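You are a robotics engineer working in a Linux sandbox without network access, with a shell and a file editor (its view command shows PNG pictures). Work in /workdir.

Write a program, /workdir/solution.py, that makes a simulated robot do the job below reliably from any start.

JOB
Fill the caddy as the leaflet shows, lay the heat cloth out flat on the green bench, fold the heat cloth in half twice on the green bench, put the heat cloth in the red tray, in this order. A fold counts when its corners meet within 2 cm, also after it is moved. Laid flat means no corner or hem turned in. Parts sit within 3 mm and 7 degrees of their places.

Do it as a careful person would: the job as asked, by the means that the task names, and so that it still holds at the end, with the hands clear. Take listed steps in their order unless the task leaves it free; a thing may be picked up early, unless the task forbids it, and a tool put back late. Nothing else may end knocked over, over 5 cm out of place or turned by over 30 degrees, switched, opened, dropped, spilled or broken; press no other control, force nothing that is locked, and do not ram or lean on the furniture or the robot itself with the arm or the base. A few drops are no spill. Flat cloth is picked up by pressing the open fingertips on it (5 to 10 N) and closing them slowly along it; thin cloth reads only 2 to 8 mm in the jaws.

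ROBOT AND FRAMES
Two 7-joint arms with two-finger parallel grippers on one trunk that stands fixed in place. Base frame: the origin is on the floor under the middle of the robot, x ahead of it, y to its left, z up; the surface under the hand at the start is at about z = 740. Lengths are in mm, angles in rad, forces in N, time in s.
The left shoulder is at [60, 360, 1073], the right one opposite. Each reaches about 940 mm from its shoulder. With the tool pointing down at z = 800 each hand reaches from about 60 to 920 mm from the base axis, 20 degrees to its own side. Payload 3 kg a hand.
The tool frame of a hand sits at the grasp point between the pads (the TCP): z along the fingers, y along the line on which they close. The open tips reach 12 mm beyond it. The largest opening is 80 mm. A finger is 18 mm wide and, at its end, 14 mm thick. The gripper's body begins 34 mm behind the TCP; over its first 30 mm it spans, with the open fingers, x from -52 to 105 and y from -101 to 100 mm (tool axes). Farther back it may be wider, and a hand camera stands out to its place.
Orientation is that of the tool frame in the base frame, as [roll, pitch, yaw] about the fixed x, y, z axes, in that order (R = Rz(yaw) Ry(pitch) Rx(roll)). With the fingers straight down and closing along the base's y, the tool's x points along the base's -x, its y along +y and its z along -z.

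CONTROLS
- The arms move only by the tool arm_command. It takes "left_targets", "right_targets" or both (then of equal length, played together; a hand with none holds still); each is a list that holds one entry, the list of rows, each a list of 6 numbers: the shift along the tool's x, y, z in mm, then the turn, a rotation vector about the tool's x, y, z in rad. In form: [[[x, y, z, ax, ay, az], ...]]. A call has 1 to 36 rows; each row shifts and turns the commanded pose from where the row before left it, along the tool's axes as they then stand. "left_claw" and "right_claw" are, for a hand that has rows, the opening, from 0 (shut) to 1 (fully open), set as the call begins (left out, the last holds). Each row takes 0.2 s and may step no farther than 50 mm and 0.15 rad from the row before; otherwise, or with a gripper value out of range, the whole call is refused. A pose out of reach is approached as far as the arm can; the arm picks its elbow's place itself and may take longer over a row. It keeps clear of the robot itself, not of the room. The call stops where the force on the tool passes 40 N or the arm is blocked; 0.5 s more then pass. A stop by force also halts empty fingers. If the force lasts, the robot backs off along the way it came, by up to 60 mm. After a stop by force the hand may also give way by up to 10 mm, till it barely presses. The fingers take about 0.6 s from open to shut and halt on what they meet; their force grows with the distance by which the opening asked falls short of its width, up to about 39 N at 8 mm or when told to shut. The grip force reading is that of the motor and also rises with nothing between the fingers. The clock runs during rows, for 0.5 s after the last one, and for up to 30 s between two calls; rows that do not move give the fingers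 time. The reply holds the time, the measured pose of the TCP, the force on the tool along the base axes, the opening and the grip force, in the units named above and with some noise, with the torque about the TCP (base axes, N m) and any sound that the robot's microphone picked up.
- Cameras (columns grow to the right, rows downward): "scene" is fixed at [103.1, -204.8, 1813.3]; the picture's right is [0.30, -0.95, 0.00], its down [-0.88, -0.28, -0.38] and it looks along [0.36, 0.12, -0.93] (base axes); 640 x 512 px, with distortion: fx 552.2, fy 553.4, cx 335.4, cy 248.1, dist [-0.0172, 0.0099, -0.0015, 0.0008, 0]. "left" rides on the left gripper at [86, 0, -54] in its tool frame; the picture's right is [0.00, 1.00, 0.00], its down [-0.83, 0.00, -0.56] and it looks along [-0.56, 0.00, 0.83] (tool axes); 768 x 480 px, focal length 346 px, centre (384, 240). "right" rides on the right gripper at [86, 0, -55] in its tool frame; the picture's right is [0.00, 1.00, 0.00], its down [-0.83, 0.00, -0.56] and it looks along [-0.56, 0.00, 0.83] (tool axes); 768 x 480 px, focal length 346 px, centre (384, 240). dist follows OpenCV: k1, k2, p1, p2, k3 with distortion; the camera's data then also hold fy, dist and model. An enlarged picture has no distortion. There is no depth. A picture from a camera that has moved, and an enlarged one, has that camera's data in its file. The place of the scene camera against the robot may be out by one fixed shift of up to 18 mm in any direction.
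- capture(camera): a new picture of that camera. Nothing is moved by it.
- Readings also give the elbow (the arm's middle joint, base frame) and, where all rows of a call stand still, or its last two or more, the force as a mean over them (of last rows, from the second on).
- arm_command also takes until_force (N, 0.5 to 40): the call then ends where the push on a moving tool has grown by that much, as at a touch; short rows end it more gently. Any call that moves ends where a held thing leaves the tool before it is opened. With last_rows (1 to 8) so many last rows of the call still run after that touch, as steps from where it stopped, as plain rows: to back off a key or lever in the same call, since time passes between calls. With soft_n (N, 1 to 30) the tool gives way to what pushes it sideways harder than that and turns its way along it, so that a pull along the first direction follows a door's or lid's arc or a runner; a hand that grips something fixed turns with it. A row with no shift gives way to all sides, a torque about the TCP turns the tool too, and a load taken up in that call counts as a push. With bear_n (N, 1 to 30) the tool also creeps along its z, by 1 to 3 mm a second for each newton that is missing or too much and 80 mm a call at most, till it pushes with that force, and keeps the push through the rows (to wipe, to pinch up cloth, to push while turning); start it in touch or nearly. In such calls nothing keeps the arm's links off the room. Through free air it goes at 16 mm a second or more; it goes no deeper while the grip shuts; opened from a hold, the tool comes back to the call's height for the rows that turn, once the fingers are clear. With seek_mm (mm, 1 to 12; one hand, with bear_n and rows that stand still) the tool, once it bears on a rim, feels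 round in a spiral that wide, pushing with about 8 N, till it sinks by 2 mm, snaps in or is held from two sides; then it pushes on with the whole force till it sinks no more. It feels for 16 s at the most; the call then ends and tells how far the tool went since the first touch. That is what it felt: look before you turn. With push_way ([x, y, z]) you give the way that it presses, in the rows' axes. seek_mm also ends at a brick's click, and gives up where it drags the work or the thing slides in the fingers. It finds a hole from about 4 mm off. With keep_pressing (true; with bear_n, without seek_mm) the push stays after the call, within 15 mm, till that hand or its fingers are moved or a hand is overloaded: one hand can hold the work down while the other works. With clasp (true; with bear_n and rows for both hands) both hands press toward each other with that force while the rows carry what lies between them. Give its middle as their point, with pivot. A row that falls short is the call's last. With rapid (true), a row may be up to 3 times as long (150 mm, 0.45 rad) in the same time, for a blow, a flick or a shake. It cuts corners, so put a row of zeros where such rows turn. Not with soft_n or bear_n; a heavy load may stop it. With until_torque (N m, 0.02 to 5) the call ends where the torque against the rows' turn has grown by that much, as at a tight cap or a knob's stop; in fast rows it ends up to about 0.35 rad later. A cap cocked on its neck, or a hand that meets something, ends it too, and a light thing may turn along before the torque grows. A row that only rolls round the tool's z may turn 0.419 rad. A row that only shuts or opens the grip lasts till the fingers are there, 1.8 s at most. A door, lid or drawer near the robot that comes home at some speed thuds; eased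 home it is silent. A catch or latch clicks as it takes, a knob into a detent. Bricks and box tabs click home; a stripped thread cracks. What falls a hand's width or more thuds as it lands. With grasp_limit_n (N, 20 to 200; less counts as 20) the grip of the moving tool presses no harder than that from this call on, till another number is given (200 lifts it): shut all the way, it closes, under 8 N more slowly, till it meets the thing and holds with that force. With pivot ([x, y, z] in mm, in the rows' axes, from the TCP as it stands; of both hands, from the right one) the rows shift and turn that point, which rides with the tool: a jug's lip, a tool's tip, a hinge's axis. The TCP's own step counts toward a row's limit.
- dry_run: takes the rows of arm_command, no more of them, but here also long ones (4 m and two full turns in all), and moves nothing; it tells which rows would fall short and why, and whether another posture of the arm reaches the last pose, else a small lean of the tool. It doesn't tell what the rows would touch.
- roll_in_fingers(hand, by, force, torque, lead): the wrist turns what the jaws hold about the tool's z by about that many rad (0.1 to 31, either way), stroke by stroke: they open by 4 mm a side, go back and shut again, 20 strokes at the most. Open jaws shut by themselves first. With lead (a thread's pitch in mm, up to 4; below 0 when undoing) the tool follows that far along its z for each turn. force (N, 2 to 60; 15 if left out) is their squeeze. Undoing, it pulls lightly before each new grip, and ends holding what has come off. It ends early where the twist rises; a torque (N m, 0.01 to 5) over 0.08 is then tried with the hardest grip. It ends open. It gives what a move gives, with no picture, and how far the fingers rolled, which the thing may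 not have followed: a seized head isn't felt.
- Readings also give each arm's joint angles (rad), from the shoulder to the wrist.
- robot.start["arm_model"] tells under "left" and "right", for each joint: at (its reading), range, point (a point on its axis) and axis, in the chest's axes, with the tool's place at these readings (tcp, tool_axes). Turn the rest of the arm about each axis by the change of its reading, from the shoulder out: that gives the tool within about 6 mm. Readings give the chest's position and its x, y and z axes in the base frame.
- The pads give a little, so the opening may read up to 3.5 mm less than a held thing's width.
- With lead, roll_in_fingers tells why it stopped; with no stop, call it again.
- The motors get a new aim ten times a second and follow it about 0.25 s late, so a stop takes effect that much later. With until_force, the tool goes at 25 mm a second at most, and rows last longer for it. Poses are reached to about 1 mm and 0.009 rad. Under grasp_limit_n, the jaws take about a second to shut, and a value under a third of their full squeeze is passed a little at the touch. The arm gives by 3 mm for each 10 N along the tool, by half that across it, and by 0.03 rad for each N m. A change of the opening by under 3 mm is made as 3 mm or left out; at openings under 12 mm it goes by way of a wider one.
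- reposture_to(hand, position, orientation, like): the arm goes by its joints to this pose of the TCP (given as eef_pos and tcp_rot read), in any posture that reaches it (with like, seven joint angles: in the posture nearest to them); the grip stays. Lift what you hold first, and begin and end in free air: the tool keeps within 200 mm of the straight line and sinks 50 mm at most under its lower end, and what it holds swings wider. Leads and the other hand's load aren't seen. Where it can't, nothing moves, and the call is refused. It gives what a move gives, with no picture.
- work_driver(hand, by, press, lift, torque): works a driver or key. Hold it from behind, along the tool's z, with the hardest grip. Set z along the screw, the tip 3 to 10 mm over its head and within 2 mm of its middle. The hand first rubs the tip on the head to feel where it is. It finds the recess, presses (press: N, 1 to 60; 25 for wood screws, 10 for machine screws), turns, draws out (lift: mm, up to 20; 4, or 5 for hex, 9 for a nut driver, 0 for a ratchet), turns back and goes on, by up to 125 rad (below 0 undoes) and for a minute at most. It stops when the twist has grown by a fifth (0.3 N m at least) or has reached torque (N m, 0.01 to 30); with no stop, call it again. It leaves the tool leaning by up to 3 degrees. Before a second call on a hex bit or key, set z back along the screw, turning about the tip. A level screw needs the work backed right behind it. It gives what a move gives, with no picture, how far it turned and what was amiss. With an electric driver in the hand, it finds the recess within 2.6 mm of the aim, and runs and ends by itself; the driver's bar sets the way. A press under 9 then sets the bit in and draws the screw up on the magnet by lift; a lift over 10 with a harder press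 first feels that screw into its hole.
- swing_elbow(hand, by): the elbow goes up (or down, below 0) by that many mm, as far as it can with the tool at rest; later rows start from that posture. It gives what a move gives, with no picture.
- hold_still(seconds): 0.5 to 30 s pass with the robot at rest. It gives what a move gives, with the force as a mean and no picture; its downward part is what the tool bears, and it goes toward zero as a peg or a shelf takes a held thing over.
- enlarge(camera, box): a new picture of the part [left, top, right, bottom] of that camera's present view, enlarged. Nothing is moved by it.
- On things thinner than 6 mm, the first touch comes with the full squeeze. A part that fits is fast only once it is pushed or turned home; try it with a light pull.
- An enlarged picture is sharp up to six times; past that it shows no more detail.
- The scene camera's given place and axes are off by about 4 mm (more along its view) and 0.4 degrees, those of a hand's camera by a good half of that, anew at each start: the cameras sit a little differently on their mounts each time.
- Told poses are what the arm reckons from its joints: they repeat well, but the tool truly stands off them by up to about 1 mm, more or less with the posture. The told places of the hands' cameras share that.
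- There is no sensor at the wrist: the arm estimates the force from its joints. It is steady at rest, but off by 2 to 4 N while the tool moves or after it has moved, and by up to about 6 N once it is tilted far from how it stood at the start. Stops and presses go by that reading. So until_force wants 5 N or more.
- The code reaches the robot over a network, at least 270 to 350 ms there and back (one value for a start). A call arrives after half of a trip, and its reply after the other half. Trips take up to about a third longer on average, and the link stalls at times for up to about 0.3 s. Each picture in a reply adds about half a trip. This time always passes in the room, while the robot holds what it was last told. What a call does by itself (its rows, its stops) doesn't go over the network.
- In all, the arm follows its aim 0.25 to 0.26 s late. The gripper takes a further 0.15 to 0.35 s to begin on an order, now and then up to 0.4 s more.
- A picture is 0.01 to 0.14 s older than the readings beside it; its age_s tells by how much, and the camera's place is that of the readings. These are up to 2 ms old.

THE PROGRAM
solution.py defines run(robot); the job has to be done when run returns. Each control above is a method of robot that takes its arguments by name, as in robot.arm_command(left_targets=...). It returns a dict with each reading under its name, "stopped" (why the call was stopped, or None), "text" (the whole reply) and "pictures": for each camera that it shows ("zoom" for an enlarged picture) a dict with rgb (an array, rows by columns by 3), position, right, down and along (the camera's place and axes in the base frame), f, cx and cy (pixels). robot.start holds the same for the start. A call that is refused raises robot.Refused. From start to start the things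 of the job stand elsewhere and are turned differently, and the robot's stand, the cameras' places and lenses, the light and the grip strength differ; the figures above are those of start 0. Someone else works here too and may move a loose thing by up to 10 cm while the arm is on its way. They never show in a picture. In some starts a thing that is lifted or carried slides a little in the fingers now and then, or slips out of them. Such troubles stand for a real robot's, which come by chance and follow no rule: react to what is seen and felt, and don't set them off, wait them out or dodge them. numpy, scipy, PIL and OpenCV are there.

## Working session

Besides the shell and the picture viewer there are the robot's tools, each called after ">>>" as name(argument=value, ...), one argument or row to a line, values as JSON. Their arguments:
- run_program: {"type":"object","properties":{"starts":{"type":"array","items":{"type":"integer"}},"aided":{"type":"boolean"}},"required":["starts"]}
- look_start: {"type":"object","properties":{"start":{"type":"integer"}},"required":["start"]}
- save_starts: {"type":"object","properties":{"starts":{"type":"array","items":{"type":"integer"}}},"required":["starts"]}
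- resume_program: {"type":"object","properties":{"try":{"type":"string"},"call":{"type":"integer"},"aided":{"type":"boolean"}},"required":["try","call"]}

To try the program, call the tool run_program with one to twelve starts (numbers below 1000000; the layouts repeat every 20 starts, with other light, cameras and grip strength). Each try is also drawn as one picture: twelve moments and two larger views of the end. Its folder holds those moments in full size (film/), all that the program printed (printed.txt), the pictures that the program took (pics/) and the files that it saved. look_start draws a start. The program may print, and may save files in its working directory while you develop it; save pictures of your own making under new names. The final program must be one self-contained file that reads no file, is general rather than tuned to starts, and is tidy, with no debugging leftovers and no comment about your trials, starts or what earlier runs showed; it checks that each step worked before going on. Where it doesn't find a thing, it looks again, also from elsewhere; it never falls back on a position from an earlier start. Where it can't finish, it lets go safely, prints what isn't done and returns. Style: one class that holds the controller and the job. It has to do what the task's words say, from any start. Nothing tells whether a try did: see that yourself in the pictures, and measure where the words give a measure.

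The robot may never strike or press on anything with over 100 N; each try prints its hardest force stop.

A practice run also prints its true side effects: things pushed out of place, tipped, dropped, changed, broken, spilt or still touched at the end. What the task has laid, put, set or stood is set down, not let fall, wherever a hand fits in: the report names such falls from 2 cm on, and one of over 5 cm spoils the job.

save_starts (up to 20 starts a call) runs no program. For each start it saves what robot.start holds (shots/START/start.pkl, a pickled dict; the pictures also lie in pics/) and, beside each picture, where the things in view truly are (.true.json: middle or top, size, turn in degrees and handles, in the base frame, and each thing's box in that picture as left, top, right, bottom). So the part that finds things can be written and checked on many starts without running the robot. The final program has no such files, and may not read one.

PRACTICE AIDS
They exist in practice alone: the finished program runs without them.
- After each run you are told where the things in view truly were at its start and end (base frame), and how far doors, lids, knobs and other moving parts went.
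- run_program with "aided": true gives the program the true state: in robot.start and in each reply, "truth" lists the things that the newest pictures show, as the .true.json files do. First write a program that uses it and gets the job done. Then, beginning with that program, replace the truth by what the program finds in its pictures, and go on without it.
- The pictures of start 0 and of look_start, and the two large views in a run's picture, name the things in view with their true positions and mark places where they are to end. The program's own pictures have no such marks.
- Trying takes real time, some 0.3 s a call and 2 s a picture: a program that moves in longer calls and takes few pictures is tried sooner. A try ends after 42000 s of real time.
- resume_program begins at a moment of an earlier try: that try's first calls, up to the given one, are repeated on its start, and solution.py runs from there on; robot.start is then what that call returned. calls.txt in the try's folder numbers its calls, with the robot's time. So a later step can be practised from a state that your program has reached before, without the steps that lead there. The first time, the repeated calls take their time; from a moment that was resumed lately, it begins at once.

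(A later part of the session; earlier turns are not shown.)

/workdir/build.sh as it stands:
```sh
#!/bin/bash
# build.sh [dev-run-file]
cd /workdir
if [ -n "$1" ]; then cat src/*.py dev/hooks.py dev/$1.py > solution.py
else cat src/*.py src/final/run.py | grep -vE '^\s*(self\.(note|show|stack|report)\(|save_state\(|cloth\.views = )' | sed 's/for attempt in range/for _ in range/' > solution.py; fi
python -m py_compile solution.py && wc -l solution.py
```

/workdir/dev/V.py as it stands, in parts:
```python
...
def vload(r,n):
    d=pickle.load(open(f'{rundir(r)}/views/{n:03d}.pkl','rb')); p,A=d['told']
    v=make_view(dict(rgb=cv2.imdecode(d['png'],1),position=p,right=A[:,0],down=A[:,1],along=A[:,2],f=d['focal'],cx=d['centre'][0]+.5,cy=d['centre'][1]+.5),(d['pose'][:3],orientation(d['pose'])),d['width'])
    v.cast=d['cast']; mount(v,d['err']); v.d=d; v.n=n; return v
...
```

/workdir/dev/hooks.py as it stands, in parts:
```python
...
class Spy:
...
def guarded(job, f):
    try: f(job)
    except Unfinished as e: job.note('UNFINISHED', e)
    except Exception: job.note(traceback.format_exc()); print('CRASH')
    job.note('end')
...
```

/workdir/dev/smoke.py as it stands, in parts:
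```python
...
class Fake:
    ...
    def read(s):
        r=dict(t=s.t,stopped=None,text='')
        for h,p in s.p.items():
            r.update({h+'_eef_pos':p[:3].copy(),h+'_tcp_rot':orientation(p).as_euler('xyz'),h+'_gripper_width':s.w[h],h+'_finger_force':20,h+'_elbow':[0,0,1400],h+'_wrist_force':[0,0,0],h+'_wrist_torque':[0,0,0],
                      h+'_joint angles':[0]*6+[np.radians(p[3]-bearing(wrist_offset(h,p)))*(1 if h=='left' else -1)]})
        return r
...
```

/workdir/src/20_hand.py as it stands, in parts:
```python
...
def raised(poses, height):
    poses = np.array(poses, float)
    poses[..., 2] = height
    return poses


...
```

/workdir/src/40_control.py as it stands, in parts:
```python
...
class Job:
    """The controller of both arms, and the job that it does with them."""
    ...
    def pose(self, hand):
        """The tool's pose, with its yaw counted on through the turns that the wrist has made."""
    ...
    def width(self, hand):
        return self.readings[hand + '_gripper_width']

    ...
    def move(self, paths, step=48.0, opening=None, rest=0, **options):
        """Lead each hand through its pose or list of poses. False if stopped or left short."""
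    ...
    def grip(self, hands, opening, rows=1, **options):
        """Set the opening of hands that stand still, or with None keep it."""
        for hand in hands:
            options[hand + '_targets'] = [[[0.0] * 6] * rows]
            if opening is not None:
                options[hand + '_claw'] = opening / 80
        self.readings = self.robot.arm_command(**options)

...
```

```bash
cd /workdir && cat src/20_hand.py
```

```text
# ---------------------------------------------------------------- the hand and its ways
# A tool pose is (x, y, z, yaw, pitch, roll). With all angles zero the fingers point down, close
# along y, and the camera is on the robot's side. Pitch leans the wrist away from the camera.

DOWN = Rotation.from_euler('y', 180, degrees=True)
SHOULDERS = {'left': np.array([60.0, 360.0, 1073.0]), 'right': np.array([60.0, -360.0, 1073.0])}
OTHER = {'left': 'right', 'right': 'left'}
WRIST_REACH = (292.0, 768.0)
OUTWARD = {'left': -90.0, 'right': 90.0}  # yaws at which the hands face each other, cameras outward
LEAFLET_TOP = BENCH + 265
CARRY = HOLE_FLOOR + TUBE.height + 28  # height at which the foot of a part clears all others


def orientation(poses):
    return Rotation.from_euler('ZYX', np.asarray(poses, float)[..., 3:], degrees=True) * DOWN


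def tool_pose(place, height, yaw=0.0, pitch=0.0, roll=0.0):
    return np.array([place[0], place[1], height, yaw, pitch, roll], float)


def raised(poses, height):
    poses = np.array(poses, float)
    poses[..., 2] = height
    return poses


def pose_with(point, place, pose):
    """The pose, shifted so that a point of the tool's frame comes to a place."""
    return np.r_[place - orientation(pose).apply(point), pose[3:]]


def rows_between(poses):
    """The rows of a command that leads through the poses."""
    turns = orientation(poses)
    back = turns[:-1].inv()
    return np.hstack([back.apply(np.diff(poses[:, :3], axis=0)), (back * turns[1:]).as_rotvec()]).tolist()


def wrist_offset(hand, poses):
    """From the shoulder to the wrist."""
    return poses[..., :3] - 210 * orientation(poses).apply(UP) - SHOULDERS[hand]


def strain(hand, poses):
    """How far poses go beyond the arm's easy range, in mm of reach or degrees of twist."""
    offset = wrist_offset(hand, poses)
    twist = (poses[..., 3] - bearing(offset.T)) * (1 if hand == 'left' else -1)
    return np.max([WRIST_REACH[0] - norm(offset), norm(offset) - WRIST_REACH[1], -200 - twist, twist - 110], 0)


def within_reach(hand, poses):
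    """The poses, shifted toward or away from the shoulder as far as the arm needs it."""
    offset = wrist_offset(hand, poses)
    low, high = (np.sqrt(np.maximum(limit ** 2 - offset[:, 2] ** 2, 0)) for limit in WRIST_REACH)
    level = norm(offset[:, :2])
    poses = poses.copy()
    poses[:, :2] += unit(offset[:, :2]) * (np.clip(level, low, high) - level)[:, None]
    return poses


def clearance(poses, opening, points, closing=False):
    """For each pose, how near the hand comes to any of the points; negative where it covers one."""
    half, inner = opening / 2, -1e3 if closing else opening / 2
    boxes = np.array([  # spans along the tool's x, sideways from its middle, and behind the TCP
        (-9, 9, inner, half + 14, -12, 6), (-9, 9, inner, half + 17, 6, 12), (-9, 9, inner, half + 21, 12, 17),
        (-10, 10, inner, half + 26, 17, 35), (-21, 21, -1e3, 101, 34, 100), (-27, 27, -1e3, 101, 55, 100),
        (-52, 0, -1e3, 17, 44, 100), (0, 80, -1e3, 17, 69, 100), (75, 106, -1e3, 16, 49, 100),
        (-58, 58, -1e3, 58, 100, 280)], np.float32)
    poses = np.atleast_2d(poses)
    nearest = np.full(len(poses), 60.0)
    for index, (pose, axes) in enumerate(zip(poses, orientation(poses).as_matrix())):
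        local = ((points - pose[:3]) @ axes * (1, 1, -1)).astype(np.float32)
        local[:, 1] = np.abs(local[:, 1])
        local = local[(np.abs(local[:, :2]).max(1) < 150) & (local[:, 2] > -50), None]
        if len(local):
            outside = np.maximum(boxes[:, ::2] - local, local - boxes[:, 1::2])
            nearest[index] = (norm(np.maximum(outside, 0)) + np.minimum(outside.max(-1), 0)).min()
    return nearest


def part_points(name, pose, foot=BENCH):
    """Points on the surface of an upright part."""
    part = PARTS[name]
    rim = placed(ring(part.radius, 16, part.square)[0], pose)
    top = part.height if name in TUBE_COLOURS else part.band[1]
    layers = [at(rim, foot + height) for height in np.arange(top, 20, -9)]
    return np.vstack(layers + [at([pose] * 3, foot + np.linspace(top, part.height, 3))])


def caddy_points(pose):
    return at(placed(grid((-85, -55), (86, 56), 10).reshape(-1, 2), pose), CADDY_TOP)


def leaflet_points(pose):
    points = grid((0, -216), (193, 217), 12).reshape(-1, 2)
    heights = np.interp(points[:, 0], (0, 136, 160, 193), (BENCH + 15, LEAFLET_TOP, LEAFLET_TOP, BENCH + 15))
    return at(placed(points, pose), heights)


def tray_points(pose):
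    return at(placed(ring(115, 80, square=True)[0], pose), BENCH + 30)


def grip_options(name, pose, height, pitch, shift, opening, points):
    """The tool poses within reach that hold a standing part, with the room that each leaves."""
    yaws = pose[2] + np.arange(-450, 451, 90 if PARTS[name].square else 5)
    poses = np.column_stack([at(pose[:2] + heading(yaws) * shift, height), yaws, 0 * yaws + pitch, 0 * yaws])
    strains = np.maximum(strain('left', poses), strain('left', poses + (0, 0, 70, 0, 0, 0)))
    poses, strains = poses[strains < 0], strains[strains < 0]
    room = clearance(poses, opening, points[norm(points[:, :2] - pose[:2]) < 230]) if len(poses) else strains
    return poses, room, 0.02 * np.maximum(strains + 30, 0)


def plan_transfers(name, start, goal, floor, points):
    """Ways to take a part from one pose to another, best first.

    The hand keeps its lean, so that the part stays upright. A deep grip holds best; where neighbours
    leave no room for it, it is higher or off centre, or ends a little above the floor of the hole.
    """
    part = PARTS[name]
    shifts, drops = ((0, -4, 4), (0, 6, 12, 16) if floor > BENCH else (0,)) if part.square else ((0,), (0,))
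    plans = []
    for grip, pitch, shift, drop in product(part.grips, range(-30, 31, 10), shifts, drops):
        base = 0.15 * (grip - part.grips[0]) + max(0.04 * pitch, -0.08 * pitch) + 0.2 * abs(shift) + 0.13 * drop
        if len(plans) >= 8 and base > sorted(plan.cost for plan in plans)[7]:
            continue
        picks, pick_room, pick_cost = grip_options(name, start, BENCH + grip, pitch, shift,
                                                   2 * part.radius + 14, points)
        places, room, cost = grip_options(name, goal, floor + drop + grip, pitch, shift, 2 * part.radius + 3, points)
        pick_cost = pick_cost + 0.06 * np.maximum(12 - pick_room, 0) ** 2 + 1e3 * (pick_room < 2)
        cost = cost + 0.25 * np.maximum(3 - room, 0) ** 2 + 1e3 * (room < -4)
        costs = base + pick_cost[:, None] + cost + 0.003 * np.abs(picks[:, 3:4] - places[:, 3])
        if costs.size and costs.min() < 1e3:
            pick, place = np.unravel_index(costs.argmin(), costs.shape)
            plans.append(Record(pick=picks[pick], place=places[place], shift=shift, drop=drop, cost=costs.min(),
                                carry=CARRY + grip))
    return sorted(plans, key=lambda plan: plan.cost)[:8]


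def plan_rightings(name, pose, points):
    """Ways to grip a part that lies, best first, each with the pitch at which the hand sets it down.

    A hand that leans far enough can stand the part up; the arm does that best with a lean to its side.
    Otherwise it only takes the part to a better place.
    """
    part = PARTS[name]
    middle, plans = part.band[1] / 2, []
    for turn, pitch, share in product(range(-540, 541, 180), (-27, -14, 0, 15, 30, 50), (0.45, 0.6, 0.75)):
        place = placed((2 * middle * share - middle, 0), pose)
        pick = tool_pose(place, BENCH + 17 - 2 * (pitch == 0), pose[2] + turn, pitch)
        upright = pitch == (-27 if turn % 360 else 50) and 2 * middle * share > 36
        askew = abs(pick[3] - bearing(place - SHOULDERS['left'][:2]) + 60)
        if strain('left', raised([pick] * 2, (pick[2], 960))).max() > 0 or (abs(pitch) > 20 and askew > 80):
            continue
        room = clearance(pick, 2 * part.radius + 16, points)[0]
        if room > 2:
            foot = at(placed((-middle, 0), pose), BENCH + part.radius) if upright else at(place, BENCH)
            plans.append(Record(pick=pick, foot=foot, upright=upright,
                                pitch=pitch + upright * (90 if turn % 360 else -90),
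                                cost=0.1 * abs(2 * middle * share - 65) + 0.02 * askew - min(room, 12) - 8 * upright))
    return sorted(plans, key=lambda plan: plan.cost)[:8]
```

```bash
cd /workdir && ls runs/133_start250/film runs/133_start250/views | head -50; cat dev/V.py; cat runs/133_start250/printed.txt | tail -20; sed -n 60,110p runs/133_start250/calls.txt | cut -c1-200
```

```text
runs/133_start250/film:
00_0s.png
01_37s.png
02_116s.png
03_167s.png
04_231s.png
05_362s.png
06_509s.png
07_784s.png
08_921s.png
09_1081s.png
10_1336s.png
11_1488s.png

runs/133_start250/views:
001.pkl
002.pkl
003.pkl
004.pkl
005.pkl
006.pkl
007.pkl
008.pkl
009.pkl
010.pkl
011.pkl
012.pkl
013.pkl
014.pkl
015.pkl
016.pkl
017.pkl
018.pkl
019.pkl
020.pkl
021.pkl
022.pkl
023.pkl
024.pkl
025.pkl
026.pkl
027.pkl
028.pkl
029.pkl
030.pkl
031.pkl
032.pkl
033.pkl
034.pkl
035.pkl
import sys,glob,pickle,time,os
sys.path.insert(0,'/workdir/dev')
for _f in sorted(glob.glob('/workdir/src/[123]*.py')): exec(open(_f).read())
np.set_printoptions(precision=2,suppress=True,linewidth=200)
def rundir(r): return sorted(glob.glob(f'/workdir/runs/{r}'))[-1] if glob.glob(f'/workdir/runs/{r}') else sorted(glob.glob(f'/workdir/runs/{r}*'))[-1]
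def vload(r,n):
    d=pickle.load(open(f'{rundir(r)}/views/{n:03d}.pkl','rb')); p,A=d['told']
    v=make_view(dict(rgb=cv2.imdecode(d['png'],1),position=p,right=A[:,0],down=A[:,1],along=A[:,2],f=d['focal'],cx=d['centre'][0]+.5,cy=d['centre'][1]+.5),(d['pose'][:3],orientation(d['pose'])),d['width'])
    v.cast=d['cast']; mount(v,d['err']); v.d=d; v.n=n; return v
def nviews(r): return len(glob.glob(f'{rundir(r)}/views/*.pkl'))
def sheet(ims,cols,W,name='/workdir/v/m.png'):
    ims=[cv2.resize(np.clip(i,0,255).astype(np.uint8),(W,int(i.shape[0]*W/i.shape[1])),interpolation=cv2.INTER_AREA) for i in ims]; H=max(i.shape[0] for i in ims)
    M=np.zeros((H*((len(ims)+cols-1)//cols),W*cols,3),np.uint8)
    for k,i in enumerate(ims): M[k//cols*H:k//cols*H+i.shape[0],k%cols*W:(k%cols+1)*W]=i if i.ndim==3 else i[...,None]
    cv2.imwrite(name,M[:,:,::-1])
def dots(im,px,col=(255,255,0),r=1):
    for p in np.reshape(px,(-1,2)): cv2.circle(im,(int(round(p[0])),int(round(p[1]))),r,col,-1)
    return im
def caption(im,t,s=0.9):
    im=np.ascontiguousarray(np.clip(im,0,255).astype(np.uint8)); cv2.putText(im,str(t),(5,int(28*s)),0,s,(255,255,0),2); return im
if __name__=='__main__':
    r=sys.argv[1]; ns=eval(f'list(range(1,{nviews(r)}+1))[{sys.argv[2]}]') if ':' in sys.argv[2] else [int(a) for a in sys.argv[2:]]
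    V=[vload(r,n) for n in ns]; sheet([caption(v.rgb,f"{v.n} t{v.d['t']:.0f}") for v in V],int(os.environ.get('C',3)),int(os.environ.get('W',480)))
60 133.3 s enlarge
61 135.3 s arm_command
62 136.9 s arm_command
63 140.0 s arm_command
64 141.4 s arm_command
65 143.2 s arm_command
66 144.4 s dry_run
67 146.9 s arm_command
68 147.2 s enlarge
69 148.5 s arm_command
70 150.3 s arm_command
71 151.8 s arm_command
72 154.8 s arm_command
73 155.1 s enlarge
74 157.1 s arm_command
75 158.7 s arm_command
76 161.7 s arm_command
77 163.4 s arm_command
78 165.2 s arm_command
79 166.8 s dry_run
80 173.2 s arm_command
81 173.5 s enlarge
82 174.8 s arm_command
83 176.6 s arm_command
84 178.0 s arm_command
85 181.4 s arm_command
86 181.8 s enlarge
87 183.8 s arm_command
88 185.4 s arm_command
89 186.7 s arm_command
90 196.6 s arm_command
91 197.9 s arm_command
92 206.3 s arm_command
93 207.6 s arm_command
94 209.3 s arm_command
95 211.3 s arm_command
96 213.4 s dry_run
97 216.3 s arm_command
98 216.6 s enlarge
99 217.9 s arm_command
100 219.8 s arm_command
101 221.2 s arm_command
102 224.4 s arm_command
103 224.8 s enlarge
104 226.8 s arm_command
105 228.4 s arm_command
106 231.4 s arm_command
107 232.9 s arm_command
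108 234.9 s arm_command
109 236.8 s dry_run
110 240.0 s arm_command
```

View /workdir/runs/133_start250/film.png

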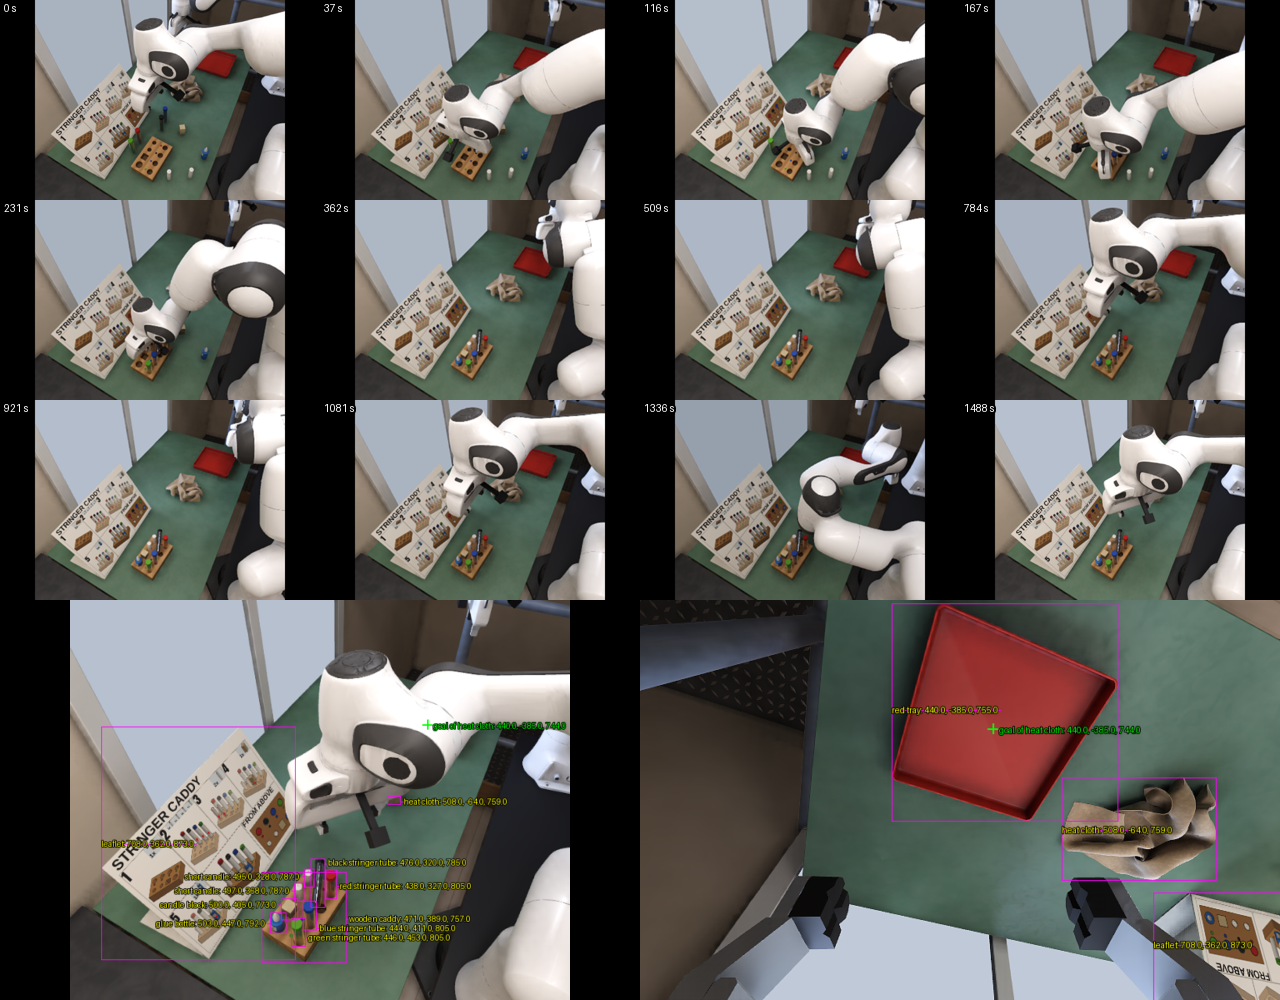

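```bash
cd /workdir && W=420 C=3 python dev/V.py 133_start250 13 14 16 18 20 22 && python - <<'E'
import sys; sys.path.insert(0,'dev')
from V import *
for n in (12,13,14,15,16,18):
    v=vload('133_start250',n)
    print(n,v.d['t'],v.d['pose'],v.d['width'],v.d['known']['caddy'])
    for t in v.d['truth'] or []:
        if 'black' in t['name'] or 'caddy' in t['name']: print('   ',{k:t[k] for k in t if k not in('box',)})
E
```

```text
12 68.8 [ 438.1   330.8   980.   -132.22    0.11    0.02] 21.9 [469.85 393.91  87.73]
    {'name': 'wooden caddy', 'centre': [469.0, 394.0, 757.0], 'size': [170.0, 110.0, 34.0], 'yaw': 88.0, 'tilt': 0, 'foot_top_z': [740.0, 774.0]}
    {'name': 'black stringer tube', 'centre': [507.0, 238.0, 797.0], 'size': [22.0, 22.0, 114.0], 'yaw': -64.0, 'tilt': 0, 'foot_top_z': [740.0, 854.0]}
13 83.0 [ 510.4   234.    918.6  -120.07   -0.11   -0.09] 36.0 [469.82 393.79  87.69]
    {'name': 'wooden caddy', 'centre': [469.0, 394.0, 757.0], 'size': [170.0, 110.0, 34.0], 'yaw': 88.0, 'tilt': 0, 'foot_top_z': [740.0, 774.0]}
    {'name': 'black stringer tube', 'centre': [507.0, 238.0, 797.0], 'size': [22.0, 22.0, 114.0], 'yaw': -64.0, 'tilt': 0, 'foot_top_z': [740.0, 854.0]}
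14 91.0 [ 441.4   374.    980.2  -122.19   -0.4    -0.09] 21.6 [469.82 393.79  87.69]
    {'name': 'wooden caddy', 'centre': [469.0, 394.0, 757.0], 'size': [170.0, 110.0, 34.0], 'yaw': 88.0, 'tilt': 0, 'foot_top_z': [740.0, 774.0]}
    {'name': 'black stringer tube', 'centre': [441.0, 374.0, 946.0], 'size': [22.0, 22.0, 114.0], 'yaw': -66.0, 'tilt': 1, 'foot_top_z': [889.0, 1004.0]}
15 124.5 [ 517.3   185.    920.   -144.88   -0.17    0.09] 36.6 [470.   393.69  87.68]
    {'name': 'wooden caddy', 'centre': [470.0, 393.0, 757.0], 'size': [170.0, 110.0, 34.0], 'yaw': 87.0, 'tilt': 0, 'foot_top_z': [740.0, 774.0]}
    {'name': 'black stringer tube', 'centre': [485.0, 329.0, 785.0], 'size': [22.0, 22.0, 114.0], 'yaw': -139.0, 'tilt': 90, 'foot_top_z': [770.0, 799.0]}
16 133.0 [ 443.9   416.1   980.2  -147.4    -0.23   -0.09] 21.9 [470.   393.69  87.68]
    {'name': 'wooden caddy', 'centre': [470.0, 393.0, 757.0], 'size': [170.0, 110.0, 34.0], 'yaw': 87.0, 'tilt': 0, 'foot_top_z': [740.0, 774.0]}
    {'name': 'black stringer tube', 'centre': [485.0, 329.0, 785.0], 'size': [22.0, 22.0, 114.0], 'yaw': -139.0, 'tilt': 90, 'foot_top_z': [770.0, 799.0]}
18 154.8 [ 446.4   456.6   978.8  -147.69    0.11   -0.21] 21.6 [471.39 392.25  87.5 ]
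    {'name': 'wooden caddy', 'centre': [470.0, 392.0, 757.0], 'size': [170.0, 110.0, 34.0], 'yaw': 87.0, 'tilt': 0, 'foot_top_z': [740.0, 774.0]}
    {'name': 'black stringer tube', 'centre': [485.0, 329.0, 785.0], 'size': [22.0, 22.0, 114.0], 'yaw': -139.0, 'tilt': 90, 'foot_top_z': [770.0, 799.0]}
```

View /workdir/v/m.png

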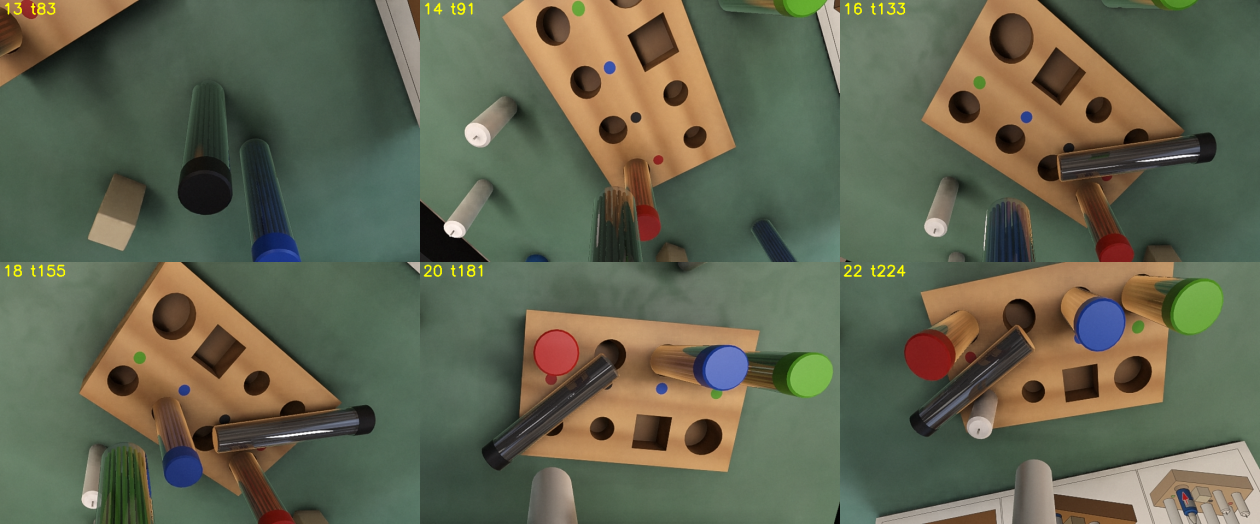

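```bash
cd /workdir && cat > dev/INS.py <<'E'
import sys,glob,re,collections
st=collections.defaultdict(lambda:collections.Counter()); slips=[]; n=0; done=0
for r in sys.argv[1:]:
    for d in sorted(glob.glob(f'/workdir/runs/{r}_start*')):
        try: L=open(d+'/log.txt').read().split('CADDY DONE')
        except: continue
        n+=1; done+=len(L)>1; ok=len(L)>1; L=L[0].split('\n'); cur=None; seq=[]; s=[]
        def flush():
            if cur and seq: st[cur][''.join(seq)]+=1
        for l in L:
            m=re.match(r'\[(\d+)\] fit (\w+)',l)
            if m: flush(); cur=m[2]; seq=[]
            m=re.match(r'\[(\d+)\] depth ([\d.]+)',l)
            if m:
                z=float(m[2]); t=int(m[1])
                if z>744: seq.append(('R' if z>768 else 'i')+('*' if seq and t-t0>15 else ''))
                t0=t
            if 'left the tool' in l: s.append(cur)
        flush()
        if s or not ok: slips.append((d.split('/')[-1],s,ok,L[-1][:6] or L[-2][:6]))
for k,v in st.items(): print(k,dict(v))
print(n,done)
for s in slips: print(s)
E
python dev/INS.py 088 089 097 104 107 113 123 132 133; ls runs | sed 's/_start.*//' | uniq -c | awk '$1>=6{printf "%s(%s) ",$2,$1}'
```

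```text
red {'i': 103, 'Ri': 1, 'Ri*': 2}
black {'i': 97, 'Ri': 3, 'Ri*': 7}
blue {'i': 97, 'Ri*': 6, 'Ri': 3}
green {'i': 100, 'Ri*': 5, 'Ri': 2, 'R': 1}
candle {'Ri': 28, 'Ri*': 34, 'i': 147, 'RR*R*': 1, 'RRi': 1}
block {'Ri': 14, 'i': 85, 'Ri*': 6}
glue {'i': 93, 'Ri*': 5, 'Ri': 4}
108 101
('088_start132', ['glue'], True, '[303] ')
('089_start136', ['block'], True, '[348] ')
('089_start137', [], False, '[132] ')
('089_start138', ['block'], True, '[358] ')
('089_start139', ['black', 'candle'], True, '[371] ')
('097_start141', ['blue', 'candle', 'glue'], True, '[381] ')
('097_start152', ['candle'], True, '[312] ')
('104_start162', ['red'], False, '[817] ')
('107_start172', ['glue'], False, '[308] ')
('107_start181', ['candle'], True, '[317] ')
('113_start186', ['glue'], False, '[358] ')
('123_start201', ['candle'], True, '[300] ')
('132_start221', ['glue'], True, '[374] ')
('133_start250', [], False, '[1488]')
('133_start254', ['blue'], False, '[741] ')
('133_start256', ['glue'], False, '[719] ')
('133_start259', ['block'], True, '[348] ')
028(9) 031(12) 033(12) 036(12) 043(12) 088(12) 089(12) 097(12) 104(12) 107(12) 113(12) 123(12) 132(12) 133(12) 
```

```bash
cd /workdir && nproc; sed -n 36,56p runs/133_start250/calls.txt; ls dev; cat src/60_cloth.py
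```

```text
2
36 77.8 s arm_command
37 79.6 s arm_command
38 80.6 s dry_run
39 83.0 s arm_command
40 83.3 s enlarge
41 84.6 s arm_command
42 86.4 s arm_command
43 87.8 s arm_command
44 91.0 s arm_command
45 91.3 s enlarge
46 93.3 s arm_command
47 95.0 s arm_command
48 97.0 s arm_command
49 116.2 s arm_command
50 117.4 s arm_command
51 119.1 s arm_command
52 121.0 s arm_command
53 121.8 s dry_run
54 124.5 s arm_command
55 124.8 s enlarge
56 126.0 s arm_command
A1.py
EAR.py
EAR2.py
FL.py
G.py
H.py
HANG.py
INS.py
K.py
L.sh
L2.sh
L3.sh
LL.sh
P1.py
P2.py
PAR.py
PW.py
Q.py
Q2.py
Q3.py
QC.py
RB.py
S.py
S2.sh
SC.py
TR.py
U.py
V.py
W.py
W.sh
W3.sh
X.sh
Z.py
__pycache__
data.py
ed.py
heaps.py
hooks.py
lab_base.py
lab_q.py
lay.py
layouts.pkl
lib.py
mk.sh
mont.py
mq.sh
params.txt
plotlay.py
pstat.py
run_all.py
run_caddy.py
run_drop.py
run_fold.py
run_force.py
run_hang.py
run_lab.py
run_lab0.py
run_lab2.py
run_look.py
run_mid.py
run_relays.py
run_resume.py
run_rev.py
run_rub.py
run_spread.py
run_sweep.py
run_sym.py
run_tent.py
run_wide.py
smoke.py
steps.py
tflaw.py
tholds.py
tlay.py
tlying.py
tmid.py
tparts.py
tplan.py
truth.py
tslip.py
tsurvey.py
tv.py
two.py
variants.txt

    # ------------------------------------------------------------ handling the cloth

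    def free_room(self, cells):
        """How far places are from the things on the bench and from its edge."""
        return np.minimum(self.room_at(cells), -gap(self.bench, cells))

    def spot_cloth(self):
        """The rough place of the cloth, from wide views."""
        cells = grid((150, -700), (1000, 700), 5)
        views = [self.look_from(place, 1230) for place in ((520, 150), (520, -80))]
        for view, thing in product(views, self.things()):
            hide(view, thing)
        mask = largest(heap(views, cells) & (gap(self.bench, cells) < -10))
        return cells[mask].mean(0) if mask.any() else self.tray[:2]

    def see_tray(self):
        """Measure the tray's place again, with the right camera."""
        views = [self.look_from(self.tray[:2] + shift, 1230, hand='right') for shift in ((30, 250), (30, 0))]
        self.cameras['right'].cast = views[0].cast = views[1].cast = colour_cast(views)
        self.tray = find_tray(views, find_bench(views))

    def align_camera(self, hand):
        """Correct the place of a hand's camera, by looking down at the bench both ways round."""
        place = (SHOULDERS[hand][:2] + (420, 0)) * (1, 0.45)
        yaw = bearing(place - SHOULDERS[hand][:2])
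        views = [self.look_from(place, 1230, 34, yaw + turn, hand=hand) for turn in (90, -90)]
        shift = mounting_shift(views, grid(place - 300, place + 300, 1.5))
        self.note('aligned', hand, shift)
        self.cameras[hand].error[:2] += shift

    def see_cloth(self, place):
        """The cloth from three places above it. Follows it if it is not where it was expected."""
        for _ in range(4):
            hand, yaw = ('left', 70) if norm(place - self.tray[:2]) > 170 else ('right', -70)
            views = [self.look_from(place + turned(offset, yaw), 1230, pitch, yaw, at(place, BENCH), 255, hand)
                     for *offset, pitch in ((150, -115, 46), (150, 115, 46), (20, 0, 34))]
            for view, thing in product(views, self.things()):
                hide(view, thing)
            cells = grid(place - 260, place + 260, 1.25)
            cloth = find_cloth(views, cells, gap(self.bench, cells) < -3)
            self.note('cloth', cloth and (cloth.centre, cloth.share))
            if cloth is None:
                place = self.spot_cloth()
                continue
            cloth.views = views
            middle = (cloth.outline.min(0) + cloth.outline.max(0)) / 2
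            if norm(middle - place) < 20 or norm(cloth.outline - place).max() < 250:
                break
            place = middle
        if cloth is None:
            raise Unfinished('the cloth was not found')
        return cloth

    def has_cloth(self, hand):
        return 0.9 < self.width(hand) < 13

    def approach(self, plans):
        """Bring the open hands over the pinches of the first plan that the arms can follow.

        Gives that plan, with the hands' way back.
        """
        for hand in SHOULDERS:
            self.park(hand)
        for plan in plans:
            paths = {hand: self.way(hand, self.pose(hand), raised(pose, 880), 960) for hand, pose in plan.poses.items()}
            rows, onward = self.steps(paths, 40), getattr(plan, 'paths', plan.poses)
            if hands_apart(rows) and self.can_follow(
                    {hand: np.vstack([paths[hand], pose, onward[hand]]) for hand, pose in plan.poses.items()}):
                plan.back = dict(zip(paths, self.steps(paths, 48)[::-1].swapaxes(0, 1)))
                if self.move(paths, opening={hand: pinch.opening for hand, pinch in plan.pinches.items()}, rest=1):
                    return plan
                for hand in SHOULDERS:
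                    self.park(hand)
        return None

    def touch(self, poses, heights):
        """Lower hands over the cloth's heights to their poses on the bench, the last bit slowly."""
        def above(rises):
            return {hand: [pose + (0, 0, rise, 0, 0, 0) for rise in rises(hand)] for hand, pose in poses.items()}

        if not self.move(above(lambda hand: [8 + heights[hand]]), step=15):
            return False
        self.move(above(lambda hand: [4, 2.8, 1.8, 0.8, 0, -0.6, -1.2]), step=4, until_force=25)
        return True

    def pinch(self, poses, heights, force=7):
        """Raise a ridge of cloth between the pressed fingertips, ease off and shut them on it.

        Gives the hands that then hold it.
        """
        if not self.touch(poses, heights):
            return []
        self.grip(poses, None, rows=3, bear_n=force)
        pressed = {hand: self.pose(hand) for hand in poses}
        self.grip(poses, np.clip(0.42 * min(map(self.width, poses)), 14, 20), rows=2, bear_n=force)
        rise = 2.0 if self.readings['stopped'] else 2 + 0.3 * force  # a stop takes the give out of the arms
        self.move({hand: pose + (0, 0, rise, 0, 0, 0) for hand, pose in pressed.items()}, step=4, rest=2)
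        self.shut(poses)
        return [hand for hand in poses if self.has_cloth(hand)]

    def shut(self, hands):
        """Shut the fingers. Those that halt with little force get a new start."""
        for last in (False, False, True):
            self.grip(hands, 0, rows=2)
            self.note('pinch', [(h, self.pose(h)[2].round(1), self.width(h), self.readings[h + '_finger_force']) for h in hands])
            hands = [hand for hand in hands if self.readings[hand + '_finger_force'] < 9]
            if last or not hands:
                break
            self.grip(hands, 13, rows=2)

    def undo_pinch(self, poses, opening):
        """Open the fingers and lift them a little. A ridge that they held is drawn flat again."""
        holding = {hand: pose for hand, pose in poses.items() if self.has_cloth(hand)}
        if holding:
            self.grip(holding, 14, rows=2)
            self.touch(holding, dict.fromkeys(holding, 0))
            self.grip(holding, None, rows=3, bear_n=7)
            self.grip(holding, opening, rows=2, bear_n=7)
        self.move({hand: self.pose(hand) + (0, 0, 20, 0, 0, 0) for hand in poses}, step=6)
        self.grip(poses, opening, rows=3)

    def release(self, hands, opening=36):
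        """Let go of the cloth and rise from it slowly."""
        self.grip(hands, opening, rows=2)
        self.rise(hands)

    def rise(self, hands):
        self.move({hand: [self.pose(hand) + (0, 0, 15, 0, 0, 0)] for hand in hands}, step=5)
        self.move({hand: [raised(self.pose(hand), 900)] for hand in hands}, step=22)

    def lift_cloth(self, paths):
        """Lift the cloth along the paths, slowly at first. False if it was lost or the way was barred."""
        return (self.move({hand: path[0] for hand, path in paths.items()}, step=22)
                and self.move({hand: path[1:] for hand, path in paths.items()}, rest=1)
                and all(map(self.has_cloth, paths)))

    def lay_with_both(self, way, flip):
        """Stretch the cloth that hangs from both hands, and lay it on the work square along a way (1 or -1)."""
        def swing(place, height, span):
            return swinging_paths(self.poses(), [(*place, height, turn, span)])

        middle, turn = self.square[:2], self.square[2]
        loose = self.move(swing(middle, HANG, CLOTH - 2 * INSET + 8), step=2.5, until_force=6)
        span = station_of(self.poses())[4] - (0 if loose else 12)
        self.note('taut', span, [(self.width(h), self.force(h)) for h in SHOULDERS])
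        if not all(map(self.has_cloth, SHOULDERS)):
            return
        hem = across(heading(turn)) * np.linspace(-CLOTH / 2, CLOTH / 2, 11)[:, None]
        for side, reach, aside in product((way, -way), range(125 if flip else 147, 0, -12), (0, -20)):
            ahead = heading(turn) * side
            end = placed((reach * side, aside), self.square)
            run = next((run for run in range(380, 330, -10) if self.room_at(end - ahead * run + hem).min() > 5), 330)
            start = swing(end - ahead * run, HANG - 15, span)
            paths = {hand: laying_path(hand, pose[:2], pose[3], -ahead * run, 1075, self.obstacles(), pose[4] * (span < 260))
                     for hand, pose in facing((*end, 900, turn, span)).items()}
            if all(path is not None for path in paths.values()) and self.can_follow(
                    {hand: np.vstack([start[hand], path]) for hand, path in paths.items()}):
                self.note('lay', side, reach, run, aside)
                if self.move(start, step=30):
                    self.lay(paths)
                return

    def lay(self, paths):
        """Let the hanging cloth come to rest at the start of the paths, lay it down along them, and let go."""
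        if (self.move({hand: path[0] for hand, path in paths.items()}, step=30, rest=3)
                and self.move({hand: path[1:-1] for hand, path in paths.items()})):
            self.move({hand: path[-1] for hand, path in paths.items()}, step=10)
            self.note('laid', [self.width(h) for h in paths])
            self.release(list(paths))

    def lay_with_one(self, hand):
        """Lift the cloth by one point and lay it across the work square. If that fails, let it sink there."""
        self.park(OTHER[hand])
        self.lift_cloth(lifting_paths({hand: self.pose(hand)}, self.square))
        middle, angles = self.square[:2], self.square[2] + np.array([45, -45, 20, -20, 0]) * (1 if hand == 'left' else -1)
        paths = (laying_path(hand, middle + heading(angle) * reach, angle, -400 * heading(angle), 1200, self.obstacles())
                 for reach in range(190, 0, -30) for angle in angles)
        for path in islice((path for path in paths if path is not None and self.can_follow({hand: path})), 1):
            self.lay({hand: path})
        if self.has_cloth(hand):
            self.note('SINK')
            self.travel(hand, air_pose(hand, middle, BENCH + 50, self.pose(hand)[3]), 1000)
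            self.release([hand])

    def put_cloth_down(self):
        """If the cloth is still held, lay it out with one hand."""
        holding = list(filter(self.has_cloth, SHOULDERS))
        if holding:
            self.grip(holding, 0, rows=2)
            self.grip([OTHER[holding[-1]]], 50, rows=2)
            self.lay_with_one(holding[-1])

    def rub(self, cloth, spots, way):
        """Lead shut fingertips along a track over the cloth."""
        plan = self.approach(rubbing_plans(cloth, spots, way, self.obstacles()))
        if plan is None:
            return
        self.show(cloth, plan, 'rub')
        if self.touch(plan.poses, dict.fromkeys(plan.poses, 4)):
            self.move({plan.hand: plan.track}, step=4)
        self.rise(plan.poses)
        self.move(plan.back)
        self.note('rubbed', self.truth())

    def relay(self, cloth, holds, flip=False):
        """Take the cloth by one or two of its holds and lay it out, turned over if asked.

        Gives the pinches by which it was held, or None if it was left as it lay, since one missed.
        """
        for hold in holds:
            hold.worth *= 0.6 ** sum(norm(hold.place - spot) < 45 for spot in self.avoided)
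        plan = self.approach(spreading_plans(cloth, holds, self.square, self.obstacles()))
        if plan is None:
            raise Unfinished('the cloth is out of reach')
        self.show(cloth, plan, ('FLIP ' if flip else '') + ' '.join(f'{p.kind[:2]}{p.worth:.1f}' for h, p in sorted(plan.pinches.items())))
        self.note('kinds', {hand: pinch.kind for hand, pinch in plan.pinches.items()})
        hands = self.pinch(plan.poses, {hand: 0.6 * height_near(cloth, pose[:2], 25) for hand, pose in plan.poses.items()})
        if len(hands) < len(plan.poses) and not (hands and len(self.avoided) > 3):
            self.avoided += [pinch.place for hand, pinch in plan.pinches.items() if hand not in hands]
            self.undo_pinch(plan.poses, 36)
            self.rise(plan.poses)
            self.move(plan.back)
            return None
        if len(hands) == 2 and self.lift_cloth(plan.paths):
            *middle, _, angle, _ = station_of(plan.poses)
            self.lay_with_both(1 if ((middle - cloth.centre) @ heading(angle) > 0) != flip else -1, flip)
        self.put_cloth_down()
        self.avoided = [self.pose(hand)[:2] for hand in hands if plan.pinches[hand].kind == 'hem']
        return plan.pinches

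    def unfold(self, place, spread):
        """Open a fold that went wrong and lies at a pose, by the top layer.

        It is taken farthest from the crease, or at most a spread nearer.
        """
        self.make_room()
        cloth = self.see_cloth(place[:2])
        holds = find_holds(cloth, deep=True)
        depths = [hold.place @ heading(place[2]) for hold in holds]
        with suppress(Unfinished):
            self.relay(cloth, [hold for hold, depth in zip(holds, depths) if depth < min(depths) + spread])

    def spread_cloth(self):
        """Lay the cloth out and rub it smooth till it lies flat.

        It is held by ever better holds, and at last by two corners. Where that opens nothing, two layers may
        have been held, and the next holds are deep. A flaw is pressed and stroked in turn. What stays after that
        is turned in underneath; for that the cloth is laid the other side up.
        """
        def tries(flaw):
            return [old for old in rubbed if norm(flaw.place - old.place) < 30 and flaw.way @ old.way > 0.3
                    and max(flaw.lack, flaw.height) > 0.7 * max(old.lack, old.height)]

        place, rubbed, hung, share, flip = self.spot_cloth(), [], 0, 0, False
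        for _ in range(80):
            cloth = self.see_cloth(place)
            place, flaws = cloth.centre, find_flaws(cloth)
            self.note('flaws', is_flat(cloth), [(f.place.round(), round(f.lack), round(f.height), round(f.thickness), 'T' * bool(f.tent), len(tries(f))) for f in flaws])
            lack = max((flaw.lack for flaw in flaws), default=0)
            nearly = cloth.share > 0.8 and lack < 75
            flat = is_flat(cloth) and lack < 13 and all(flaw.height < 25 for flaw in flaws)
            due = [flaw for flaw in flaws if len(tries(flaw)) < (1 if flat or flaw.lack < 5 else 3 if flaw.height > 11 else 2)]
            if nearly and due and len(rubbed) < 12 and (hung or lack < 20):
                flaw = min(due, key=lambda flaw: len(tries(flaw)))
                flaw.stroked = not tries(flaw)[-1].stroked if tries(flaw) else flip or not flaw.tent
                self.rub(cloth, stroking(flaw) if flaw.stroked else pressing(flaw), flaw.way)
                rubbed.append(flaw)
            elif flat:
                self.show(cloth, None, 'FLAT')
                return cloth
            else:
                flip = nearly and hung > 0 and (hung > 1 or lack < 30 or max(flaws, key=lambda flaw: flaw.lack).height < 12)
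                deep = abs(cloth.share - share) < 0.04 and share < 0.7
                pinches = self.relay(cloth, find_holds(cloth, deep), flip)
                if pinches:
                    wide = len(pinches) == 2 and norm(pinches['left'].place - pinches['right'].place) > 265
                    place, rubbed, hung = self.square[:2], [], 1 if flip else hung + (wide and not deep or nearly)
                    share = 0 if deep else cloth.share
        raise Unfinished('the cloth could not be laid flat')
```

View /workdir/runs/133_start250/film/02_116s.png

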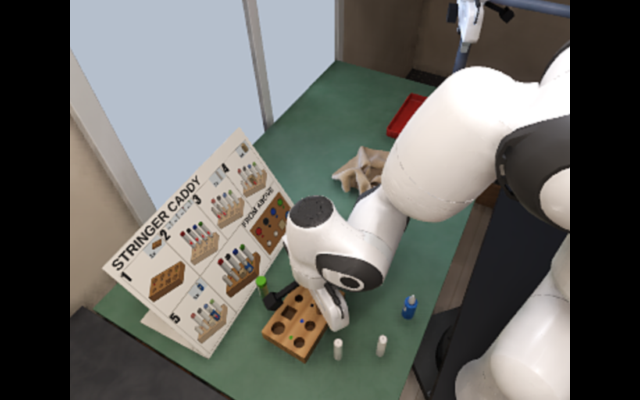

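```bash
cd /workdir && cat > dev/run_x.py <<'E'
def body(job):
    def tr(tag):
        t = job.robot.capture(camera='left').get('truth')
        print(tag, job.pose('left'), job.width('left'), job.readings['left_finger_force'], [(x['centre'], x['tilt'], x['foot_top_z']) for x in t if 'black' in x['name']])
    print(job.robot.start['text'][-700:])
    tr('start')
    job.grip(['left'], job.width('left') + 5); print(job.readings['t'], job.width('left'))
    tr('open')
    job.move({'left': raised(job.pose('left'), 930)}, step=22)
    tr('up')
def run(robot): guarded(Job(Spy(robot)), body)
E
./build.sh run_x; cat src/70_fold.py
```

```text
2334 solution.py

    # ------------------------------------------------------------ folding the cloth

    def lead(self, paths, step, rest):
        """Lead the held cloth along paths. False if it was lost or the way was barred.

        A light grip may be reported as lost while the cloth is still between the fingers; then the move goes on.
        """
        for _ in range(20):
            rows = self.steps(paths, step)
            if not all(map(self.has_cloth, paths)):
                break
            if self.move(paths, step=step, rest=rest):
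                return True
            stop = re.search(r'row (\d+).*left the tool', self.readings['stopped'] or '')
            if not stop:
                break
            paths = dict(zip(paths, rows[min(int(stop[1]), len(rows) - 1):].swapaxes(0, 1)))
        return False

    def lay_folded(self, paths, legs):
        """Lead the held cloth along paths, in legs of (poses, step, rest). False if it was lost or the way was barred."""
        first = 0
        for count, step, rest in legs:
            if not self.lead({hand: path[first:first + count] for hand, path in paths.items()}, step, rest):
                self.put_cloth_down()
                return False
            first += count
            self.stack(paths, first)
        return True

    def halve(self, cloth):
        """Make the first fold: lift the cloth by its middle line and lay the hanging halves down together.

        Gives the pose at which it was laid, which points at the crease. None if it failed.
        """
        hands = list(SHOULDERS)
        plan = self.approach(halving_plans(find_middles(cloth)[0], self.free_room, self.obstacles()))
        self.show(cloth, plan, 'HALVE')
        if plan is None:
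            self.relay(cloth, find_holds(cloth))
            return None
        self.note('halve to', plan.place, self.mark('inner', plan.below))
        if len(self.pinch(plan.poses, dict.fromkeys(hands, 4))) < 2:
            self.undo_pinch(plan.poses, 45)
            self.rise(hands)
            self.move(plan.back)
            return None
        if not self.lay_folded(plan.paths, ((1, 15, 0), (2, 25, 4), (2, 35, 0), (2, 18, 0))):
            return None
        self.grip(hands, 30, rows=2)
        self.move({hand: path[7] for hand, path in plan.paths.items()}, step=5)
        self.grip(hands, 0, rows=2)
        self.move({hand: path[8:] for hand, path in plan.paths.items()}, step=3)
        self.note('ironed', self.truth(), [self.width(h) for h in hands])
        self.release(hands, 14)
        return plan.place

    def quarter(self, cloth, crease):
        """Make the second fold, with one hand at the first crease, where a pinch takes both layers.

        The grip is light, so that the layers can settle on each other.
        It ends beside the tray's own place and points at it. Gives the plan, or None if it failed.
        """
        middle, inward = side_toward(cloth, crease)
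        tracks = drawing_tracks(self.bench[:, 0].min(), self.tray_home, self.room_at)
        plan = self.approach(plan for lean in (22, 11, 33, 0)
                             for plan in quartering_plans(middle, inward, tracks, lean, self.obstacles())[:12])
        self.show(cloth, plan, 'QUARTER')
        if plan is None:
            return None
        hand, = plan.poses
        self.note('quarter to', plan.place, hand, plan.poses[hand], plan.paths[hand][2], self.mark('lower', plan.poses[hand][3] - plan.paths[hand][2][3], plan))
        for nearer, force in ((0, 7), (4, 9), (7, 7)):
            poses = {hand: plan.poses[hand] - np.r_[inward * nearer, 0, 0, 0, 0]}
            if self.pinch(poses, {hand: 10}, force) and 2.8 < self.width(hand) < 6.5:
                break
            self.undo_pinch(poses, 42)
        else:
            self.rise([hand])
            return None
        self.grip([hand], 12, rows=2)
        self.grip([hand], None, rows=4)
        self.grip([hand], 4.4, rows=4)
        self.grip([hand], None, rows=5)
        self.note('soft', self.width(hand), self.readings[hand + '_finger_force'])
        if not self.lay_folded(plan.paths, ((2, 15, 0), (1, 25, 6), (13, 12, 0), (2, 18, 0), (8, 14, 0), (5, 4, 3))):
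            return None
        self.release([hand], 18)
        self.note('quartered', self.truth())
        return plan

    def stow(self, cloth, angle, twist):
        """Take the folded cloth by the fin at its closed corner, and draw it over the rim into the tray.

        First the tray is brought back, as far as it leaves room for the fingers.
        Gives the pose at which the cloth should then lie, which points at the closed corner.
        """
        corners = fit_quadrangle(cloth.outline)
        corner, outward = corners[(corners @ heading(angle)).argmax()], -side_toward(cloth, angle + twist)[1]
        angle = bearing(outward) - twist
        foot = corner - heading(angle - twist) * 19 - outward * 14
        self.note('fin', foot, 'corner', corner, 'angle', angle)
        self.slide_tray(np.clip(self.tray_home[1] + 128 - min(corner[1], foot[1] + 46 * outward[1]), 0, 52))
        plan = self.approach(stowing_plans(foot, outward, angle, self.tray))
        self.show(cloth, plan, 'STOW')
        if plan is None:
            return np.append(cloth.centre, angle)
        pose, path = plan.poses['right'], plan.paths['right']
        if self.move({'right': pose + (0, 0, 25, 0, 0, 0)}, step=20) and self.move({'right': pose}, step=5, rest=2):
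            for opening, back in ((24, 5), (13, 10)):
                self.move({'right': pose - np.r_[outward * back, 0, 0, 0, 0]}, step=3, opening=opening, rest=1)
            self.move({'right': plan.grip}, step=3, rest=1)
            self.shut(['right'])
            self.note('fin held', self.width('right'), self.truth())
        if self.has_cloth('right') and self.width('right') > 2.8:
            if self.move({'right': path[:-1]}, step=16) and self.has_cloth('right'):
                self.move({'right': path[-1]}, step=6, rest=1)
        self.note('drawn', self.width('right'), self.truth(), path[-1])
        end = self.pose('right')
        angle += end[3] - plan.grip[3]
        self.release(['right'], 18)
        return np.append(end[:2] - heading(angle) * 95, angle)

    def slide_tray(self, aside):
        """Push the tray with the open fingers, till it stands so far to the right of its own place.

        They push its left wall, or, for a short way back, its right one from outside.
        """
        for _ in range(3):
            shift = turned(self.tray_home[:2] - (0, aside) - self.tray[:2], -self.tray[2])[1]
            if abs(shift) < 9:
                return
            way, wall = np.sign(shift), -113 if shift > 0 and self.tray[1] > self.tray_home[1] - 65 else 113
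            start, end, clear = (tool_pose(placed((0, wall - 11 * way + y), self.tray), BENCH + 26, self.tray[2] + 90)
                                 for y in (-14 * way, shift, shift - 8 * way))
            self.park('left')
            self.reach('right', raised(start, 830), 950, 70)
            if self.move({'right': start}, step=5, until_force=10):
                self.move({'right': [end, clear]}, step=8)
            self.rise(['right'])
            self.see_tray()
            self.note('tray', self.tray, self.tray_home, aside)

    def make_room(self):
        """Slide the tray aside for a while, and choose where to spread the cloth."""
        self.slide_tray(90)
        self.square = work_square(self.free_room, self.obstacles())
        self.note('square', self.square, self.tray)

    def fold_and_stow(self, cloth):
        """Fold the flat cloth twice and put it in the tray. False as soon as a step has gone wrong."""
        place = self.halve(cloth)
        if place is None:
            return False
        cloth = self.see_cloth(place[:2])
        self.report(cloth, CLOTH, place[2])
        plan = is_folded(cloth, CLOTH, place[2], slack=5) and self.quarter(cloth, place[2])
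        if plan:
            place = plan.place
            for last in (False, False, True):
                cloth = self.see_cloth(place[:2])
                self.report(cloth, CLOTH / 2, place[2])
                if not is_folded(cloth, CLOTH / 2, place[2]):
                    break
                if np.abs(turned(cloth.outline - self.tray[:2], -self.tray[2])).max() < 118:
                    return True
                if not last:
                    place = self.stow(cloth, place[2], plan.twist)
        self.unfold(place, 20 if plan else 50)
        return False

    def tidy_cloth(self):
        """Spread the cloth, fold it twice and put it in the tray. After a mishap, spread it anew."""
        self.see_tray()
        for hand in SHOULDERS:
            self.align_camera(hand)
        self.see_tray()
        self.tray_home = self.tray
        self.make_room()
        for attempt in range(8):
            self.note('ATTEMPT', attempt)
            cloth = self.spread_cloth()
            save_state(self)
            if self.fold_and_stow(cloth):
                return
        raise Unfinished('the cloth is not folded and in the tray')

    def clear_hands(self):
        """Set down whatever is still held, bring the tray back to its place, and take the hands away."""
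        if self.square is not None:
            self.put_cloth_down()
            self.slide_tray(0)
        elif self.held and self.holds(self.held):
            self.set_down(self.held, self.pose('left')[4])
        for hand in SHOULDERS:
            self.park(hand)
```

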